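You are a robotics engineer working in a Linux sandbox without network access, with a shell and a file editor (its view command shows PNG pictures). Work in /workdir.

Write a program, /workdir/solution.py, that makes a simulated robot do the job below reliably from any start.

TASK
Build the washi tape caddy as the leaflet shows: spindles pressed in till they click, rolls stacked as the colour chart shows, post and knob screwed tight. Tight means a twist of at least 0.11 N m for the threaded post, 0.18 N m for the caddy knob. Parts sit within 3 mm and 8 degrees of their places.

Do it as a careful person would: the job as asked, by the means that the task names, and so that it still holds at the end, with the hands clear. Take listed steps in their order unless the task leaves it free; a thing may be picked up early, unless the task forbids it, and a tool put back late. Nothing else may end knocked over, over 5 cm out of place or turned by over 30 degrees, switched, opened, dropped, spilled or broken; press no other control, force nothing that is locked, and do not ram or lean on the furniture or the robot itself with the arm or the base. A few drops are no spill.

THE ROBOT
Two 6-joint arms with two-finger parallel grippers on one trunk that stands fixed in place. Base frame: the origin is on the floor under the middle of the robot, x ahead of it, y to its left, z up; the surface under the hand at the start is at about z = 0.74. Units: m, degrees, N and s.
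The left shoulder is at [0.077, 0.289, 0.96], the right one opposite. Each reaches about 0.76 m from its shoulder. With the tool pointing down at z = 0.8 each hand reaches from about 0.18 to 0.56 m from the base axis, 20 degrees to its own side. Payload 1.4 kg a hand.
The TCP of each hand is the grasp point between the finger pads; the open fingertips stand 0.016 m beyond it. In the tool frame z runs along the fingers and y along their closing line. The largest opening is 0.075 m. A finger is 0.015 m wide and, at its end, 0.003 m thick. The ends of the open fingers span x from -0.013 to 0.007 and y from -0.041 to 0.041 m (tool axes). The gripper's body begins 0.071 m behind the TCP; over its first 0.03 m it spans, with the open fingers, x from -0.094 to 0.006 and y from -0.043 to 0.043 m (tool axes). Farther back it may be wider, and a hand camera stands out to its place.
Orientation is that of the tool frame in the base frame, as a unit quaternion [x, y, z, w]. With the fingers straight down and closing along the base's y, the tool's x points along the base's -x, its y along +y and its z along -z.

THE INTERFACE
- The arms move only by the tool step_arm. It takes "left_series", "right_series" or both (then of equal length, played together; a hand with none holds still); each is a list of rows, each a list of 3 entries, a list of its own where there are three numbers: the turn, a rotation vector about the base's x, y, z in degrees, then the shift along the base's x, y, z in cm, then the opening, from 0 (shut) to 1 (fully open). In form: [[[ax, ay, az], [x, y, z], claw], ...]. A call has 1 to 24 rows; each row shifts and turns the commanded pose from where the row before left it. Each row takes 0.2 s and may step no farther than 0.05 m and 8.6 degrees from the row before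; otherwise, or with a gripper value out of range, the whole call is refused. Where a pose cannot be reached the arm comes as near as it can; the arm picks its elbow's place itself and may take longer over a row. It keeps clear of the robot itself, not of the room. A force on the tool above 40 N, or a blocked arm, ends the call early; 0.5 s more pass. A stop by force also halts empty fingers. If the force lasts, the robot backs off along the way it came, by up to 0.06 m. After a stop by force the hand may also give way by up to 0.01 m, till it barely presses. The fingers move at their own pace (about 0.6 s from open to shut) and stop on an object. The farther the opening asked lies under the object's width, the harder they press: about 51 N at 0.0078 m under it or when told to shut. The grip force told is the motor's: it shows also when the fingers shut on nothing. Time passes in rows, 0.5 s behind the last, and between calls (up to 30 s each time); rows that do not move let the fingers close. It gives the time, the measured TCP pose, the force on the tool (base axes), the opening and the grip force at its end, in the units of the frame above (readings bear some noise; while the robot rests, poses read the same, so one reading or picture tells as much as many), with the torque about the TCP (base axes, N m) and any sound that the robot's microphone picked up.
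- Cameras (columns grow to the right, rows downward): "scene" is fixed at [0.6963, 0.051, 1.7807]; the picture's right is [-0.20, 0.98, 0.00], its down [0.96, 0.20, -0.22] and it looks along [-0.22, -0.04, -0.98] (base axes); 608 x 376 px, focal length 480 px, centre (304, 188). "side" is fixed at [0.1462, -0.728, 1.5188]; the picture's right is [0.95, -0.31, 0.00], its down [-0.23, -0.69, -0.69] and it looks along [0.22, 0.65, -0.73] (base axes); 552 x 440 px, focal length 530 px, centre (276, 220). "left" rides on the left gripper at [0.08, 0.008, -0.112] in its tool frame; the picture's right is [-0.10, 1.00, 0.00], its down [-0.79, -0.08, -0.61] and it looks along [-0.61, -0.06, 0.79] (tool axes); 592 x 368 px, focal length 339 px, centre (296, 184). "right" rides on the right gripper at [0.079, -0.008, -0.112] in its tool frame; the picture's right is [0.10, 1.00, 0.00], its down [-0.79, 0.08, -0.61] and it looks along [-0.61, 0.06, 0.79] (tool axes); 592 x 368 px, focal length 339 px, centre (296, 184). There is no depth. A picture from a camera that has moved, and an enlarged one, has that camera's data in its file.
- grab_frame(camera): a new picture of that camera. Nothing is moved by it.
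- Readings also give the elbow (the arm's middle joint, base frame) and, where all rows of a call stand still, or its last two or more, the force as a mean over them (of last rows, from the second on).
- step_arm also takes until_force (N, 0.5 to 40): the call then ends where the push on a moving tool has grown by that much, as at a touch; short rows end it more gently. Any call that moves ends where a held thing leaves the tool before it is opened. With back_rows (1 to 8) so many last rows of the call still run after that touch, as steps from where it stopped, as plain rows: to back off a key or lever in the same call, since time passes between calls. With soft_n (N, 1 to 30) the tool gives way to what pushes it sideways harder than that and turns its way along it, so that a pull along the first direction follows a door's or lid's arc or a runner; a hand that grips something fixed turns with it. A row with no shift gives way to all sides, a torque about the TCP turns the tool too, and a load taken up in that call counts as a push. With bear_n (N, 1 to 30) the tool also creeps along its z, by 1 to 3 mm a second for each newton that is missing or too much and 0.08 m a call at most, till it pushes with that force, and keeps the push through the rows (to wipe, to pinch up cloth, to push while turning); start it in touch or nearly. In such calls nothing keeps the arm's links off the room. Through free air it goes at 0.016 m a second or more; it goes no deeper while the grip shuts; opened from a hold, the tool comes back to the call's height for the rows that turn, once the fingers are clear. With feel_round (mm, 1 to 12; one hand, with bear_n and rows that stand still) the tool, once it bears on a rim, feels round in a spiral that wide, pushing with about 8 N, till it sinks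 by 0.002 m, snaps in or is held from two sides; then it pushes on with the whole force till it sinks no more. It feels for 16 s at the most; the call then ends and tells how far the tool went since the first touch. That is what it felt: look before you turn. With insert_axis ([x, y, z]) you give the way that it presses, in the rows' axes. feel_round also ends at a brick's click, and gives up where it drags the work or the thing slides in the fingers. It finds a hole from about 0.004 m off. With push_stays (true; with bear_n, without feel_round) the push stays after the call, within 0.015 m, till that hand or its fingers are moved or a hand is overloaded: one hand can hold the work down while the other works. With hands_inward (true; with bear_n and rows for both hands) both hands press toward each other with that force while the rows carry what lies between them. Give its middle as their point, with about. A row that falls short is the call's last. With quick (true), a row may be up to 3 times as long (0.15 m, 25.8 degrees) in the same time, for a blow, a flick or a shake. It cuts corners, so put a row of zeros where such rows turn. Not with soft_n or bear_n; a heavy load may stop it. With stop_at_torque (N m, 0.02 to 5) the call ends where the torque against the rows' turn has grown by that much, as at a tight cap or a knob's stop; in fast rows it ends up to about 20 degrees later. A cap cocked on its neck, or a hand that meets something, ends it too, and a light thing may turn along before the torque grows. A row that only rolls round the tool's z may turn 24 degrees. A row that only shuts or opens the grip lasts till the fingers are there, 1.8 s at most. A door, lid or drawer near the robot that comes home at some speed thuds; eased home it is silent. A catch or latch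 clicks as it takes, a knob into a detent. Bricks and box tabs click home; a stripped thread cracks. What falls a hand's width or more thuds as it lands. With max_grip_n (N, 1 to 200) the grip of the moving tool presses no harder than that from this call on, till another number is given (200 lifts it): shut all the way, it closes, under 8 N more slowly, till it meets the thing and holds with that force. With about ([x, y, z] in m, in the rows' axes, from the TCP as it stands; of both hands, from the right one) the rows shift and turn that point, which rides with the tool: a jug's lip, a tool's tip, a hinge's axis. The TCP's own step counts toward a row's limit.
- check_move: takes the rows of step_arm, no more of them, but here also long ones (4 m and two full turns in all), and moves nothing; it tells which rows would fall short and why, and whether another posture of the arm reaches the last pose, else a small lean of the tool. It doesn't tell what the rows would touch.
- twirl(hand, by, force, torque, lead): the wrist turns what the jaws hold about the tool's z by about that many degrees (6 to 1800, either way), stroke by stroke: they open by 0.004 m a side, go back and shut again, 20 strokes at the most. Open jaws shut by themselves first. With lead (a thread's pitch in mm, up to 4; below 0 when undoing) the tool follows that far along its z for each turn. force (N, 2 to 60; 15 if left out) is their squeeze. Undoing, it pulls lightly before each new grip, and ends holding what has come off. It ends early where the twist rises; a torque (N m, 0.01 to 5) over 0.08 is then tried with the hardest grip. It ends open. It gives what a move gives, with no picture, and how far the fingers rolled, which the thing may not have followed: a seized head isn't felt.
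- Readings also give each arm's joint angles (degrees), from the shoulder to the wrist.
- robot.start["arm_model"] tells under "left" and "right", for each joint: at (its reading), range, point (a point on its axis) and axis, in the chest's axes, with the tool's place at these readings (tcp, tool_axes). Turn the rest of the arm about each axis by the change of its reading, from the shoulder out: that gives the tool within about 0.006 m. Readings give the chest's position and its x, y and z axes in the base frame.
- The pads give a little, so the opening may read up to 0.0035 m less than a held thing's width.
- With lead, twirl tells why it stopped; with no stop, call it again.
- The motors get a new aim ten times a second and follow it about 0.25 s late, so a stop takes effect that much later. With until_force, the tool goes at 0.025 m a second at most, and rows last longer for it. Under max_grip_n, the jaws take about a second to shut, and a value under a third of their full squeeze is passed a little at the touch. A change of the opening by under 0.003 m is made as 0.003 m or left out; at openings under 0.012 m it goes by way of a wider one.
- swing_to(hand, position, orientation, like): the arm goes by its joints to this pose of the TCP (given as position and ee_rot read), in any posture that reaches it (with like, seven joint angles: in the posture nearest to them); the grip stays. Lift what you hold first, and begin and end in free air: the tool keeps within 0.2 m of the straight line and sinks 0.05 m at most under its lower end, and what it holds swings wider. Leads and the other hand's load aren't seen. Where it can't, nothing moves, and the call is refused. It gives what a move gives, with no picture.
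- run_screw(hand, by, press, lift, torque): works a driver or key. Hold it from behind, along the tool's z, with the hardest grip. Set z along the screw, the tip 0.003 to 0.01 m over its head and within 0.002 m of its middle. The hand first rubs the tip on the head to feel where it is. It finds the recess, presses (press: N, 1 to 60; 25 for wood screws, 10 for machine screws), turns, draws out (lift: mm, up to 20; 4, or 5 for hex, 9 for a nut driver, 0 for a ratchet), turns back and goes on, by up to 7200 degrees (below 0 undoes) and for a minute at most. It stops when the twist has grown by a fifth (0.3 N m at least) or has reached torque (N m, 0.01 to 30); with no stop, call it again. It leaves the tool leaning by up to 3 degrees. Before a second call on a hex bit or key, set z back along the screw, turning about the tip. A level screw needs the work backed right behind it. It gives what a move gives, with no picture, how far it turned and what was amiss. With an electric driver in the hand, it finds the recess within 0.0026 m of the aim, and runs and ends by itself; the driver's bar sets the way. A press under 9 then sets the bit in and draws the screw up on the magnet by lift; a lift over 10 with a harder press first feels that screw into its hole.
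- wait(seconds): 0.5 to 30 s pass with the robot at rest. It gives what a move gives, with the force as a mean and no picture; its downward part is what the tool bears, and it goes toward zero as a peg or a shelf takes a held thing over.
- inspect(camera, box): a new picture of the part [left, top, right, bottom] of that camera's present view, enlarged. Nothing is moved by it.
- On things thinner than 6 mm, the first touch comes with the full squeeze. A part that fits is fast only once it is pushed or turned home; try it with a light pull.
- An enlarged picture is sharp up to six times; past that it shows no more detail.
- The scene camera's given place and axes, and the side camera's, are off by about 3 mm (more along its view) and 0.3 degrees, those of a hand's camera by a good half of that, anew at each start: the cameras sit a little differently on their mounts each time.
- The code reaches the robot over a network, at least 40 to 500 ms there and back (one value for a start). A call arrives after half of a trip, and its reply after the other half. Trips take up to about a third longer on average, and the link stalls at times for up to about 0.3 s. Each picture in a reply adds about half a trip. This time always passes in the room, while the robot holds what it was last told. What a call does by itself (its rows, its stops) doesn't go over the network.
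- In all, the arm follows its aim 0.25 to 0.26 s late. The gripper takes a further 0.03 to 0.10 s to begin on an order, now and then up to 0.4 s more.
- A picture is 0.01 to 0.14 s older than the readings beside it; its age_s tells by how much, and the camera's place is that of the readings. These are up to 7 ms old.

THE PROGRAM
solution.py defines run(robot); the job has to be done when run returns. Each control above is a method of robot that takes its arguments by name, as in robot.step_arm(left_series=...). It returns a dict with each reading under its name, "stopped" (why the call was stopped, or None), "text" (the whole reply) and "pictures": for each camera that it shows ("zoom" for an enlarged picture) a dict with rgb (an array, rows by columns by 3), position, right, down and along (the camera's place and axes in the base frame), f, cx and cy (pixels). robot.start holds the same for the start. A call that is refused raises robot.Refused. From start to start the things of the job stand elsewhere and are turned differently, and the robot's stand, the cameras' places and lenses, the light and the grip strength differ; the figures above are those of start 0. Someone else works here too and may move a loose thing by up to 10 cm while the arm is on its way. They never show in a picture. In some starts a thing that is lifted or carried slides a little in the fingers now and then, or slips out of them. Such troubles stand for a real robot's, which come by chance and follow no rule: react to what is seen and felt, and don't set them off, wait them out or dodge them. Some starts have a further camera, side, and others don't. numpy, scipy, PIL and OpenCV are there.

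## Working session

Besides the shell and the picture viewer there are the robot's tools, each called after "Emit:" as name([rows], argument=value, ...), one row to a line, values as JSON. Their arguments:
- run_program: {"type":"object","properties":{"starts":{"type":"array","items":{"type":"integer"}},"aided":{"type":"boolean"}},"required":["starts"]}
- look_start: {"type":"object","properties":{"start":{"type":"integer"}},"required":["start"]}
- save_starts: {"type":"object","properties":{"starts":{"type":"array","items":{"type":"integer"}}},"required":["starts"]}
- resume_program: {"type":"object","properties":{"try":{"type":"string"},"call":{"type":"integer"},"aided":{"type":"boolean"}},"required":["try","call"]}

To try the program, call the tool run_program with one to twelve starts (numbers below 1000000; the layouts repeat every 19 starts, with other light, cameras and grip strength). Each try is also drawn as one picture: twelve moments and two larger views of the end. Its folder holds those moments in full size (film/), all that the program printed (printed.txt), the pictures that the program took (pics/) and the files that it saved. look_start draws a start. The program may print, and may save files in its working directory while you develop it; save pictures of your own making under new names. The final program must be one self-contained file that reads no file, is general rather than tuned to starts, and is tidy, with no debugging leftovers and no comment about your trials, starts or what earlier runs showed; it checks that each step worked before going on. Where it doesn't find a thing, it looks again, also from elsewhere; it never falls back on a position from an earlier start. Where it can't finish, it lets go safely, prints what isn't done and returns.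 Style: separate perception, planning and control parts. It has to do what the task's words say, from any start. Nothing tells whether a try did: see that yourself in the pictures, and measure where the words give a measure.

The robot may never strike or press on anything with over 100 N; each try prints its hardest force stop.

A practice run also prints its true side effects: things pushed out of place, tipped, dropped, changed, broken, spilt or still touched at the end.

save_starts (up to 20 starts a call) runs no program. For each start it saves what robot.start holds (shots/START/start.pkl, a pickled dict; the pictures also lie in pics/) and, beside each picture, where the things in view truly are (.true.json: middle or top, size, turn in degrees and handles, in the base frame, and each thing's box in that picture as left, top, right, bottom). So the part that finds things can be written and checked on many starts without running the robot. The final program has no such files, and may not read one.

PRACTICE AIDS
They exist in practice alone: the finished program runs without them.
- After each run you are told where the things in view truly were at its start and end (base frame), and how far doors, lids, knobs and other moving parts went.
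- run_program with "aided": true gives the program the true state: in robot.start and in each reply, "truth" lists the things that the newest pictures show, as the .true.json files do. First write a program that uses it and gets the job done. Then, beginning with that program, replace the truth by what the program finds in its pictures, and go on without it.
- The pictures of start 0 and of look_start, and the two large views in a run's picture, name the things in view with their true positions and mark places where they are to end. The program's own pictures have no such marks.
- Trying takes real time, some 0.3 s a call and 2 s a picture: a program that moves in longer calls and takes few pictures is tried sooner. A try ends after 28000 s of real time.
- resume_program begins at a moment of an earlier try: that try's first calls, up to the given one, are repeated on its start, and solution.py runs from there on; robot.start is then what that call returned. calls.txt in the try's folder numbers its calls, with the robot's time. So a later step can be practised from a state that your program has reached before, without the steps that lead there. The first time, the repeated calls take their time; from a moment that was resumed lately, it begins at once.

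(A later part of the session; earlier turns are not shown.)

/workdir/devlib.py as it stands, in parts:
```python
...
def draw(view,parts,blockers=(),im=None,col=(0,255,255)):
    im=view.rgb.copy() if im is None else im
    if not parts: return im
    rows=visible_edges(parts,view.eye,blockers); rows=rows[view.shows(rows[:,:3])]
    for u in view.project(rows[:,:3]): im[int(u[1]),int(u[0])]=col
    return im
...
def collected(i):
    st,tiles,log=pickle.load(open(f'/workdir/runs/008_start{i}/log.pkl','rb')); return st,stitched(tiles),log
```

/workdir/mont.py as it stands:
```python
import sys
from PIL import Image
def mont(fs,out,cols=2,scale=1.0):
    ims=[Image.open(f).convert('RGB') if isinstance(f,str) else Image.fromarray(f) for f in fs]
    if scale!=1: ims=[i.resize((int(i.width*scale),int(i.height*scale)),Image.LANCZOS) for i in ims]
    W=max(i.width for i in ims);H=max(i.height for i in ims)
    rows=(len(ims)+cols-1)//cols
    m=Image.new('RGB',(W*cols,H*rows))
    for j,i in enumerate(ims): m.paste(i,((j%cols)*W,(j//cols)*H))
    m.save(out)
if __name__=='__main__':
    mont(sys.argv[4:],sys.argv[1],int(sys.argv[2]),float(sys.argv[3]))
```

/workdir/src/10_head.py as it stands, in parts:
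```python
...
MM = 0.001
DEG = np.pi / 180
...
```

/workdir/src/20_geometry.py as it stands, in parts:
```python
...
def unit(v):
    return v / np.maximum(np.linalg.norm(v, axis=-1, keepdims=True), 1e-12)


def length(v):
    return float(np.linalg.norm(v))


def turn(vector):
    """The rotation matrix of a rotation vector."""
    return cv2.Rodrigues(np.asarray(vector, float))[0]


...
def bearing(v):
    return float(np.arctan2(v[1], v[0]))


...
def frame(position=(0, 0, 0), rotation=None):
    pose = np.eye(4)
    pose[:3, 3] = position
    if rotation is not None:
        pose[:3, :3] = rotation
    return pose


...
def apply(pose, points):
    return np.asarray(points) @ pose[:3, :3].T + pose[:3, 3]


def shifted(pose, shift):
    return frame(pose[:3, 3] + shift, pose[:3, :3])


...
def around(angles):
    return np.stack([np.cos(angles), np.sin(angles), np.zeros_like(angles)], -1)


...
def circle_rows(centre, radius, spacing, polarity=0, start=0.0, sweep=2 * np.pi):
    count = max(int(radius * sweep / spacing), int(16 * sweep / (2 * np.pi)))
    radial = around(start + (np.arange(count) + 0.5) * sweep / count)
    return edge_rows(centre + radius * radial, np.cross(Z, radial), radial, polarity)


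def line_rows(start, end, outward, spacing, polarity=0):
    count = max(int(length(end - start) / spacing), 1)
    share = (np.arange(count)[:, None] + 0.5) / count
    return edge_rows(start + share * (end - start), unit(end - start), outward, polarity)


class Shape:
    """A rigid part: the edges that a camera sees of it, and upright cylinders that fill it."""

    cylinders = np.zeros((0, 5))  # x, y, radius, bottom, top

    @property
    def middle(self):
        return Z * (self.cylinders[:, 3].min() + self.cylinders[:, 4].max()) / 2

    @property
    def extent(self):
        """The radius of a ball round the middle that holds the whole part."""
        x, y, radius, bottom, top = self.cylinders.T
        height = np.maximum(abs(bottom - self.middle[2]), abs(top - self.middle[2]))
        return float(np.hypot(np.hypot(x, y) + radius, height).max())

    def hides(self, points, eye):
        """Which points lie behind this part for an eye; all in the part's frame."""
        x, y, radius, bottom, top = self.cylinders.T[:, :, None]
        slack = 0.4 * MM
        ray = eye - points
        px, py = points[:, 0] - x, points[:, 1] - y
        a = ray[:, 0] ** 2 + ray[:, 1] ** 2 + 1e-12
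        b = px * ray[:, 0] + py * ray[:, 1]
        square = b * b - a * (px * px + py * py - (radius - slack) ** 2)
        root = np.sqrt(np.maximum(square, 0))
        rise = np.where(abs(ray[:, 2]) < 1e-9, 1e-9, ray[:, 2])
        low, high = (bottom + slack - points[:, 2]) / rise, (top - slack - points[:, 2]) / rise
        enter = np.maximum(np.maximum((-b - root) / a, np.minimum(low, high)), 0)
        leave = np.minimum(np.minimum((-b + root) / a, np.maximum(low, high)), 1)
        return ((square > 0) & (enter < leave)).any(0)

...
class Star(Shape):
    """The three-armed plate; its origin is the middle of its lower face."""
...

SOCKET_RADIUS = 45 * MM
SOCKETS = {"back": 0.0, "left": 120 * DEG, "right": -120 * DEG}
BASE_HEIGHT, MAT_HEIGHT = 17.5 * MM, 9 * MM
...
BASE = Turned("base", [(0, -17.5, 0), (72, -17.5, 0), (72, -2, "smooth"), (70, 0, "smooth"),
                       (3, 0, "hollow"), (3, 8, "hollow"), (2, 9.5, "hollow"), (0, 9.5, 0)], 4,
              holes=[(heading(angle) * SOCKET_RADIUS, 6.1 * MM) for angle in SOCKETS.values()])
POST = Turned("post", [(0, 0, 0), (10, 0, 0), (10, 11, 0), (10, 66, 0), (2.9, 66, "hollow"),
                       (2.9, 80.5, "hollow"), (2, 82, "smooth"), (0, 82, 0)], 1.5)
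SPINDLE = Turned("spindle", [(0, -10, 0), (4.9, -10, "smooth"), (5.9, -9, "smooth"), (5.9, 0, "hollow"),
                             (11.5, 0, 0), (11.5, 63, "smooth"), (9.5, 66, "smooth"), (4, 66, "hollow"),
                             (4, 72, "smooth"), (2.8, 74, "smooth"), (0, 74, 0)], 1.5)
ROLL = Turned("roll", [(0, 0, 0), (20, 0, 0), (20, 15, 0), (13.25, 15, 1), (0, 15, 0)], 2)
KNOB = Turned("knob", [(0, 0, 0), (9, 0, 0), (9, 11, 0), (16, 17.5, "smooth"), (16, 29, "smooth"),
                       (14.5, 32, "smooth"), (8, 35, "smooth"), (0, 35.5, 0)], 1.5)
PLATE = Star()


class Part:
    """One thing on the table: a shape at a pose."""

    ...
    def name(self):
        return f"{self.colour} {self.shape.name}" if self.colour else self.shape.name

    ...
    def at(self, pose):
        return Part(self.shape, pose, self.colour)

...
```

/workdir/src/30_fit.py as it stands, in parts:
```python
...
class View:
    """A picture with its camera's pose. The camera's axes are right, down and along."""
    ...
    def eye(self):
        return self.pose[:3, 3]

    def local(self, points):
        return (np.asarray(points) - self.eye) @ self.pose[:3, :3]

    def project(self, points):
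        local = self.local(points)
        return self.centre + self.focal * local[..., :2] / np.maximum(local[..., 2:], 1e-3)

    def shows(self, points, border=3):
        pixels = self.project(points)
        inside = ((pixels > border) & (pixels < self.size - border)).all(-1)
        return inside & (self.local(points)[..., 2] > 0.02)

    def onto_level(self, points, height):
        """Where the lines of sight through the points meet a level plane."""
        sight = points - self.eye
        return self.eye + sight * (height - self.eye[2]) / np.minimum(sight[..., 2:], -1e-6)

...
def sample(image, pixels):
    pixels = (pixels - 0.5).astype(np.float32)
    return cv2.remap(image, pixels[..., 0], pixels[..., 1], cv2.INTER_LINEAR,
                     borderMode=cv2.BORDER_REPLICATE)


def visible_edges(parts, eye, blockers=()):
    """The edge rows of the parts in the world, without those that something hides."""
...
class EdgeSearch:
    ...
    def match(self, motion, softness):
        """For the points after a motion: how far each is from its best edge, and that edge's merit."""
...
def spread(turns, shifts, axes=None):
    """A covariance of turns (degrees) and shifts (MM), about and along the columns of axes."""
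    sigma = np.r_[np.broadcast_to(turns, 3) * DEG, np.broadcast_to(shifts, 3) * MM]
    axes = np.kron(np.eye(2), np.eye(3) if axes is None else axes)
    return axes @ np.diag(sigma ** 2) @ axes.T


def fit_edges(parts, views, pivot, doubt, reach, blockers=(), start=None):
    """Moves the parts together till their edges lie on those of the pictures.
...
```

```bash
cd /workdir
python3 - <<'E'
import re
s=open('src/20_geometry.py').read()
s=s.replace('''    def hides(self, points, eye):
        """Which points lie behind this part for an eye; all in the part's frame."""''','''    @property
    def skin(self):
        """Points on the part's outside."""
        return np.concatenate([[x, y, height] + radius * around(np.arange(12) * 30 * DEG)
                               for x, y, radius, bottom, top in self.cylinders
                               for height in np.linspace(bottom, top, 2 + int((top - bottom) / (12 * MM)))])

    def hides(self, points, eye):
        """Which points lie behind this part for an eye; all in the part's frame."""''')
s=s.replace('''SOCKET_RADIUS = 45 * MM
''','''class Slab(Shape):
    """A flat box, its size in MM; its origin is the middle of its upper face."""

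    def __init__(self, name, size, spacing, marks=()):
        self.name, self.size, self.marks = name, np.array(size) * MM, list(marks)
        half = self.size * [0.5, 0.5, 0]
        self.rim = np.concatenate([line_rows(half * (out - along), half * (out + along), out, spacing * MM)
                                   for out, along in ((X, Y), (-X, Y), (Y, X), (-Y, X))])

    @property
    def middle(self):
        return -Z * self.size[2] / 2

    @property
    def extent(self):
        return length(self.size) / 2

    def edges(self, eye):
        near = ((eye - self.rim[:, :3]) * self.rim[:, 6:9]).sum(1) > 0
        foot = self.rim[near & (self.size[2] > 0)]
        foot[:, 2] = -self.size[2]
        return np.concatenate([self.rim, foot, *self.marks])

    def hides(self, points, eye):
        ray = np.where(abs(eye - points) < 1e-9, 1e-9, eye - points)
        sides = [(self.middle + sign * (self.size / 2 - 0.4 * MM) - points) / ray for sign in (-1, 1)]
        enter, leave = np.minimum(*sides).max(1), np.maximum(*sides).min(1)
        return (np.maximum(enter, 0) < np.minimum(leave, 1)) & (self.size[2] > 0)

    def gap(self, points):
        out = abs(points - self.middle) - self.size / 2
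        return np.linalg.norm(np.maximum(out, 0), axis=-1) + np.minimum(out.max(-1), 0)


TABLE_HEIGHT = 0.74
SOCKET_RADIUS = 45 * MM
''')
s=s.replace('''PLATE = Star()
''','''PLATE = Star()
MAT = Slab("mat", (320, 720, 9), 10)
RACK = Slab("rack", (36, 180, 12), 4, [circle_rows(Y * y * MM, 6.5 * MM, 2 * MM, 1) for y in (-60, 0, 60)])
CHART = Slab("chart", (100, 190, 0), 4)
''')
open('src/20_geometry.py','w').write(s)
E
cat > src/35_spot.py <<'E'
def mosaic(whole, tiles):
    """One view of the enlarged tiles of a picture, all with that picture's exposure."""
    focal = tiles[0].focal
    corners = [-tile.centre * focal / tile.focal for tile in tiles]
    origin = np.min(corners, axis=0)
    size = np.floor(np.max(corners, axis=0) - origin + tiles[0].size - 1).astype(int)
    rgb = np.zeros((size[1], size[0], 3), np.uint8)
    for tile, corner in zip(tiles, corners):
        scale = focal / tile.focal
        spots = np.stack(np.meshgrid(*(np.arange(8, side, 8.0) for side in tile.size)), -1)
        seen = sample(whole.rgb, (spots - tile.centre) * whole.focal / tile.focal + whole.centre)
        shown = sample(tile.rgb, spots)
        ranks = np.linspace(2, 98, 9)
        levels = [np.r_[0, np.percentile(image, ranks) + ranks * 1e-3] for image in (shown, seen)]
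        curve = np.interp(np.arange(256), np.r_[levels[0], 400], np.r_[levels[1], 400 * levels[1][-1] / levels[0][-1]])
        warp = np.c_[np.eye(2) * scale, corner - origin + (scale - 1) / 2]
        grown = cv2.copyMakeBorder(np.clip(curve, 0, 255).astype(np.uint8)[tile.rgb], 2, 2, 2, 2, cv2.BORDER_REPLICATE)
        warp[:, 2] -= 2 * scale
        cv2.warpAffine(grown, warp, tuple(size.tolist()), rgb, cv2.INTER_LINEAR, cv2.BORDER_TRANSPARENT)
    return View({"rgb": rgb, "f": focal, "cx": -origin[0], "cy": -origin[1]}, whole.pose)


def edge_field(tones, faint):
    """Each pixel's edge as a complex number: near 1 in size if clear, its angle twice the normal's."""
    slope = cv2.Sobel(tones, cv2.CV_32F, 0, 1) / 8 + 1j * cv2.Sobel(tones, cv2.CV_32F, 1, 0) / 8
    return ((slope ** 2).sum(2) / ((abs(slope) ** 2).sum(2) + faint ** 2)).astype(np.complex64)


class TopView:
    """A view laid out on the level of the mat, where a part looks alike wherever it is."""

    LEVEL = TABLE_HEIGHT + MAT_HEIGHT

    def __init__(self, view, low, high, cell, border):
        self.view, self.cell, self.low, self.high = view, cell, np.array(low), np.array(high)
        self.origin = self.low - border
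        axes = [np.arange(start, end, cell) for start, end in zip(self.origin, self.high + border)]
        grid = np.stack(np.meshgrid(*axes, [self.LEVEL], indexing="ij"), -1)[:, :, 0]
        distance = view.local([*(self.low + self.high) / 2, self.LEVEL])[2]
        tones, _ = view.tones(0.6 * cell * view.focal / max(distance, 0.2))
        flat = cv2.GaussianBlur(sample(tones, view.project(grid)), (0, 0), 0.9)
        self.field = edge_field(flat, 0.035) * view.shows(grid)

    def matches(self, parts, patch):
        """The likeliest places for parts that are posed over the origin, as (score, part), best first."""
        found = []
        counts = np.maximum(np.round((self.high - self.low) / patch), 1).astype(int)
        size = (self.high - self.low) / counts
        for index in np.ndindex(*counts):
            centre = np.round((self.low + size * (np.array(index) + 0.5) - self.origin) / self.cell).astype(int)
            place = np.r_[self.origin + centre * self.cell, 0]
            if self.view.shows(place + Z * self.LEVEL, -patch * self.view.focal / length(place - self.view.eye)):
                reach = np.ceil(size / self.cell / 2).astype(int) + 1
                for part in parts:
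                    found += self.peaks(part.at(shifted(part.pose, place)), centre, reach)
        return sorted(found, key=lambda match: -match[0])

    def peaks(self, part, centre, reach):
        rows = visible_edges([part], self.view.eye)
        rows = rows[np.linspace(0, len(rows) - 1, min(len(rows), 110)).astype(int)]
        points = self.view.onto_level(rows[:, :3], self.LEVEL)
        along = unit(self.view.onto_level(rows[:, :3] + 1e-4 * rows[:, 3:6], self.LEVEL) - points)
        cells = np.round((points[:, :2] - self.origin) / self.cell).astype(int)
        inside = ((cells >= reach) & (cells + reach < self.field.shape)).all(1)
        windows = np.lib.stride_tricks.sliding_window_view(self.field, tuple(2 * reach + 1))
        weights = -((along[inside, 0] - 1j * along[inside, 1]) ** 2).astype(np.complex64) / len(rows)
        scores = np.tensordot(weights, windows[tuple((cells[inside] - reach).T)], 1).real.copy()
        tops = np.argwhere((scores == cv2.dilate(scores, np.ones((9, 9)))) & (scores > 0.15))
        return [(scores[tuple(top)], part.at(shifted(part.pose, np.r_[(top - reach) * self.cell, 0])))
                for top in sorted(tops, key=lambda top: -scores[tuple(top)])[:5]]


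def lying_poses(shape, tilts, turns, sweep=2 * np.pi):
    """A shape's poses on the mat's level with its middle over the origin."""
    poses = []
    for tilt, angle in itertools.product(tilts, np.arange(turns) * sweep / turns):
        rotation = turn(Z * angle) @ turn(Y * tilt * DEG)
        lowest = -shape.size[2] if isinstance(shape, Slab) else (shape.skin @ rotation[2]).min()
        middle = rotation @ shape.middle
        poses.append(frame([-middle[0], -middle[1], TopView.LEVEL - lowest], rotation))
    return poses


E
cat > t_spot.py <<'E'
from devlib import *
def survey_view(i):
    st,tiles,log=pickle.load(open(f'/workdir/runs/008_start{i}/log.pkl','rb'))
    return st,mosaic(View(st['pictures']['scene']),[View(t) for t in tiles.values()]),log
def nms(ms,d,n):
    out=[]
    for s,p in ms:
        if all(length(p.middle[:2]-q.middle[:2])>d for _,q in out): out.append((s,p))
        if len(out)==n: break
    return out
if __name__=='__main__':
  for i in range(10):
    st,v,log=survey_view(i); t=time.time()
    tv=TopView(v,(.15,-.55),(.8,.55),1.5*MM,.11); tc=TopView(v,(.25,-.3),(.75,.3),3*MM,.42); line=f'{i} {time.time()-t:.1f}'
    for shape,poses,n,T,patch in ((MAT,[shifted(p,-Z*.009) for p in lying_poses(MAT,[0],120,np.pi)],1,tc,1),(CHART,lying_poses(CHART,[0],45,np.pi),1,tc,1),(RACK,lying_poses(RACK,[0],45,np.pi),1,tv,.4),(BASE,lying_poses(BASE,[0],12,120*DEG),1,tv,.3),(PLATE,[shifted(p,Z*.008) for p in lying_poses(PLATE,[0],20,120*DEG)],1,tv,.3),
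        (ROLL,lying_poses(ROLL,[0],1),12,tv,.12),(SPINDLE,lying_poses(SPINDLE,[90],45),3,tv,.25),(SPINDLE,[shifted(p,Z*.002) for p in lying_poses(SPINDLE,[0],1)],1,tv,.06),(POST,lying_poses(POST,[0],1),1,tv,.06),(KNOB,lying_poses(KNOB,[0],1),1,tv,.1)):
        t=time.time(); m=nms(T.matches([Part(shape,p) for p in poses],patch),.02,n+2)
        line+=f' | {shape.name[:3]} {time.time()-t:.1f}s '+' '.join(f'{s:.2f}' for s,p in m[max(n-2,0):])
        if n==1: line+=str((m[0][1].middle[:2]*100).round().astype(int))
    print(line)
E
python3 t_spot.py
```

```text
0 0.7 | mat 0.7s 0.75 0.61 0.61[50 -7] | cha 0.2s 0.78 0.59 0.58[40 -7] | rac 3.2s 0.70 0.59 0.56[61 13] | bas 0.9s 0.90 0.40 0.36[53 -7] | pla 1.4s 0.83 0.32 0.31[ 57 -32] | rol 0.1s 0.74 0.69 0.54 0.49 | spi 3.0s 0.53 0.52 0.49 0.48 | spi 0.3s 0.76 0.71 0.64[ 61 -20] | pos 0.3s 0.77 0.67 0.62[ 61 -21] | kno 0.1s 0.94 0.93 0.93[43 28]
1 0.4 | mat 0.7s 0.70 0.48 0.46[46  3] | cha 0.3s 0.78 0.56 0.53[36  3] | rac 3.4s 0.68 0.47 0.47[56 23] | bas 0.8s 0.89 0.44 0.34[49  3] | pla 1.2s 0.67 0.34 0.34[ 52 -22] | rol 0.1s 0.87 0.83 0.76 0.55 | spi 2.9s 0.59 0.58 0.57 0.52 | spi 0.3s 0.69 0.68 0.65[ 44 -19] | pos 0.2s 0.59 0.58 0.57[70 -8] | kno 0.1s 0.92 0.91 0.91[46 14]
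2 0.5 | mat 0.9s 0.73 0.50 0.50[60 -6] | cha 0.3s 0.75 0.56 0.53[50 -7] | rac 3.6s 0.71 0.50 0.49[71 14] | bas 1.0s 0.88 0.44 0.31[64 -6] | pla 1.9s 0.83 0.32 0.31[ 67 -31] | rol 0.1s 0.87 0.70 0.57 0.56 | spi 3.0s 0.56 0.50 0.48 0.47 | spi 0.3s 0.88 0.86 0.71[ 70 -20] | pos 0.3s 0.84 0.82 0.51[ 70 -20] | kno 0.1s 0.95 0.94 0.93[62 35]
3 0.4 | mat 0.7s 0.73 0.58 0.55[52 -8] | cha 0.3s 0.71 0.58 0.56[42 -7] | rac 2.6s 0.73 0.55 0.50[62 13] | bas 0.9s 0.91 0.41 0.31[55 -7] | pla 1.5s 0.83 0.34 0.32[ 58 -32] | rol 0.1s 0.82 0.73 0.55 0.48 | spi 3.6s 0.51 0.51 0.49 0.48 | spi 0.3s 0.91 0.72 0.63[ 61 -21] | pos 0.3s 0.85 0.56 0.53[ 62 -21] | kno 0.1s 0.95 0.93 0.93[34  7]
4 0.4 | mat 0.9s 0.69 0.50 0.48[46  3] | cha 0.3s 0.78 0.59 0.57[36  3] | rac 3.5s 0.67 0.62 0.62[56 23] | bas 1.0s 0.93 0.43 0.36[49  3] | pla 1.6s 0.79 0.31 0.31[ 53 -22] | rol 0.1s 0.82 0.80 0.56 0.52 | spi 4.0s 0.57 0.55 0.49 0.48 | spi 0.4s 0.81 0.76 0.72[ 42 -10] | pos 0.3s 0.72 0.70 0.67[ 56 -11] | kno 0.1s 0.94 0.93 0.93[26 -7]
5 0.3 | mat 0.9s 0.85 0.61 0.60[41  8] | cha 0.6s 0.84 0.55 0.53[31  8] | rac 5.7s 0.62 0.57 0.54[51 28] | bas 2.3s 0.89 0.46 0.37[44  8] | pla 2.6s 0.80 0.34 0.33[ 48 -17] | rol 0.1s 0.83 0.80 0.68 0.57 | spi 5.0s 0.59 0.51 0.51 0.47 | spi 0.3s 0.80 0.72 0.69[51 28] | pos 0.3s 0.79 0.67 0.67[51 29] | kno 0.1s 0.93 0.92 0.92[20 14]
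6 0.5 | mat 0.9s 0.66 0.48 0.47[51 -7] | cha 0.3s 0.74 0.55 0.55[41 -7] | rac 3.2s 0.66 0.61 0.60[61 13] | bas 0.9s 0.89 0.40 0.32[54 -7] | pla 1.5s 0.79 0.35 0.33[ 58 -32] | rol 0.1s 0.86 0.67 0.56 0.55 | spi 3.7s 0.56 0.51 0.50 0.45 | spi 0.4s 0.75 0.73 0.70[51  3] | pos 0.3s 0.71 0.63 0.62[ 61 -21] | kno 0.1s 0.92 0.92 0.91[54 21]
7 0.4 | mat 1.3s 0.68 0.57 0.55[51  8] | cha 0.3s 0.81 0.62 0.60[41  8] | rac 3.8s 0.74 0.56 0.56[61 28] | bas 1.1s 0.89 0.38 0.35[54  8] | pla 2.0s 0.81 0.34 0.33[ 58 -17] | rol 0.2s 0.83 0.80 0.67 0.54 | spi 5.2s 0.58 0.56 0.48 0.47 | spi 0.6s 0.89 0.85 0.70[61 -6] | pos 0.3s 0.86 0.70 0.63[61 -6] | kno 0.1s 0.94 0.93 0.93[55 43]
8 0.4 | mat 0.8s 0.76 0.61 0.59[56 -8] | cha 0.3s 0.76 0.61 0.56[46 -7] | rac 3.2s 0.71 0.60 0.59[66 13] | bas 1.2s 0.90 0.41 0.34[59 -7] | pla 1.4s 0.81 0.33 0.33[ 63 -32] | rol 0.1s 0.78 0.71 0.57 0.52 | spi 3.1s 0.57 0.51 0.51 0.46 | spi 0.3s 0.87 0.74 0.72[ 66 -21] | pos 0.3s 0.83 0.62 0.60[ 66 -21] | kno 0.2s 0.93 0.93 0.92[36 -4]
9 0.3 | mat 0.9s 0.68 0.49 0.47[41 -2] | cha 0.3s 0.74 0.53 0.49[31 -2] | rac 3.1s 0.73 0.58 0.49[51 18] | bas 0.9s 0.89 0.40 0.34[44 -2] | pla 1.5s 0.87 0.31 0.30[ 47 -27] | rol 0.1s 0.72 0.65 0.49 0.45 | spi 4.5s 0.72 0.69 0.65 0.64 | spi 0.6s 0.84 0.57 0.57[ 51 -16] | pos 0.6s 0.85 0.57 0.52[ 51 -15] | kno 0.3s 0.83 0.78 0.71[ 32 -38]
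```

```bash
cd /workdir && cat > t_spot2.py <<'E'
from t_spot import *
def crop(v,p,r):
    c=v.project(p); h=r*v.focal/v.local(p)[2]; lo=np.clip(c-h,0,v.size-8).astype(int); hi=np.clip(c+h,lo+8,v.size).astype(int)
    return View(dict(rgb=v.rgb[lo[1]:hi[1],lo[0]:hi[0]],f=v.focal,cx=v.centre[0]-lo[0],cy=v.centre[1]-lo[1]),v.pose)
ims=[]
for i in (0,3,5,9):
    st,v,log=survey_view(i)
    tv=TopView(v,(.15,-.55),(.8,.55),1.5*MM,.11); tc=TopView(v,(.25,-.3),(.75,.3),3*MM,.42); P=[]
    for shape,poses,T,patch in ((MAT,[shifted(p,-Z*.009) for p in lying_poses(MAT,[0],120,np.pi)],tc,1),(CHART,lying_poses(CHART,[0],45,np.pi),tc,1),(RACK,lying_poses(RACK,[0],45,np.pi),tc,1),(BASE,lying_poses(BASE,[0],12,120*DEG),tv,.3),(PLATE,[shifted(p,Z*.008) for p in lying_poses(PLATE,[0],20,120*DEG)],tv,.3)):
        p=T.matches([Part(shape,p) for p in poses],patch)[0][1]
        f=fit_edges([p],[crop(v,p.middle,p.shape.extent+.02)],p.middle,spread([.01,.01,3],[4,4,.01]),5*MM); p=p.at(f.motion@p.pose); P.append(p)
        print(i,shape.name,p.pose[:3,3],round(bearing(p.pose[:3,0])/DEG,1),round(f.support,2))
    if i in(3,9):
        for p in P[1:3]: c=crop(v,p.middle,.11); ims.append(cv2.resize(draw(c,[p]),(600,600),interpolation=cv2.INTER_NEAREST))
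        c=crop(v,apply(P[0].pose,[.13,-.32,0]),.08); ims.append(cv2.resize(draw(c,[P[0]]),(600,600),interpolation=cv2.INTER_NEAREST))
mont(ims,'tmp/m.png',3,.8)
E
python3 t_spot2.py
```

```text
0 mat [ 0.5043 -0.074   0.749 ] -0.1 0.67
0 chart [ 0.4038 -0.0731  0.749 ] -0.1 0.65
0 rack [0.605  0.1315 0.761 ] -0.2 0.55
0 base [ 0.5346 -0.0733  0.7665] -0.1 0.95
0 plate [ 0.5722 -0.3235  0.757 ] -0.0 0.84
3 mat [ 0.5159 -0.0733  0.749 ] -0.0 0.8
3 chart [ 0.415  -0.0731  0.749 ] -0.0 0.5
3 rack [0.6166 0.1363 0.761 ] 0.0 0.63
3 base [ 0.5466 -0.0738  0.7665] -0.0 0.9
3 plate [ 0.5843 -0.3243  0.757 ] -0.1 0.79
5 mat [0.4095 0.0779 0.749 ] 0.2 0.73
5 chart [0.3072 0.0777 0.749 ] 0.1 0.61
5 rack [0.5516 0.2789 0.761 ] 0.2 0.27
5 base [0.4398 0.0774 0.7665] 0.2 0.92
5 plate [ 0.4789 -0.1738  0.757 ] 0.2 0.77
9 mat [ 0.4087 -0.0154  0.749 ] -0.2 0.55
9 chart [ 0.3069 -0.0174  0.749 ] -0.8 0.63
9 rack [0.51   0.1856 0.761 ] -0.3 0.57
9 base [ 0.4388 -0.0177  0.7665] -0.6 0.8
9 plate [ 0.4763 -0.2687  0.757 ] -0.3 0.82
```

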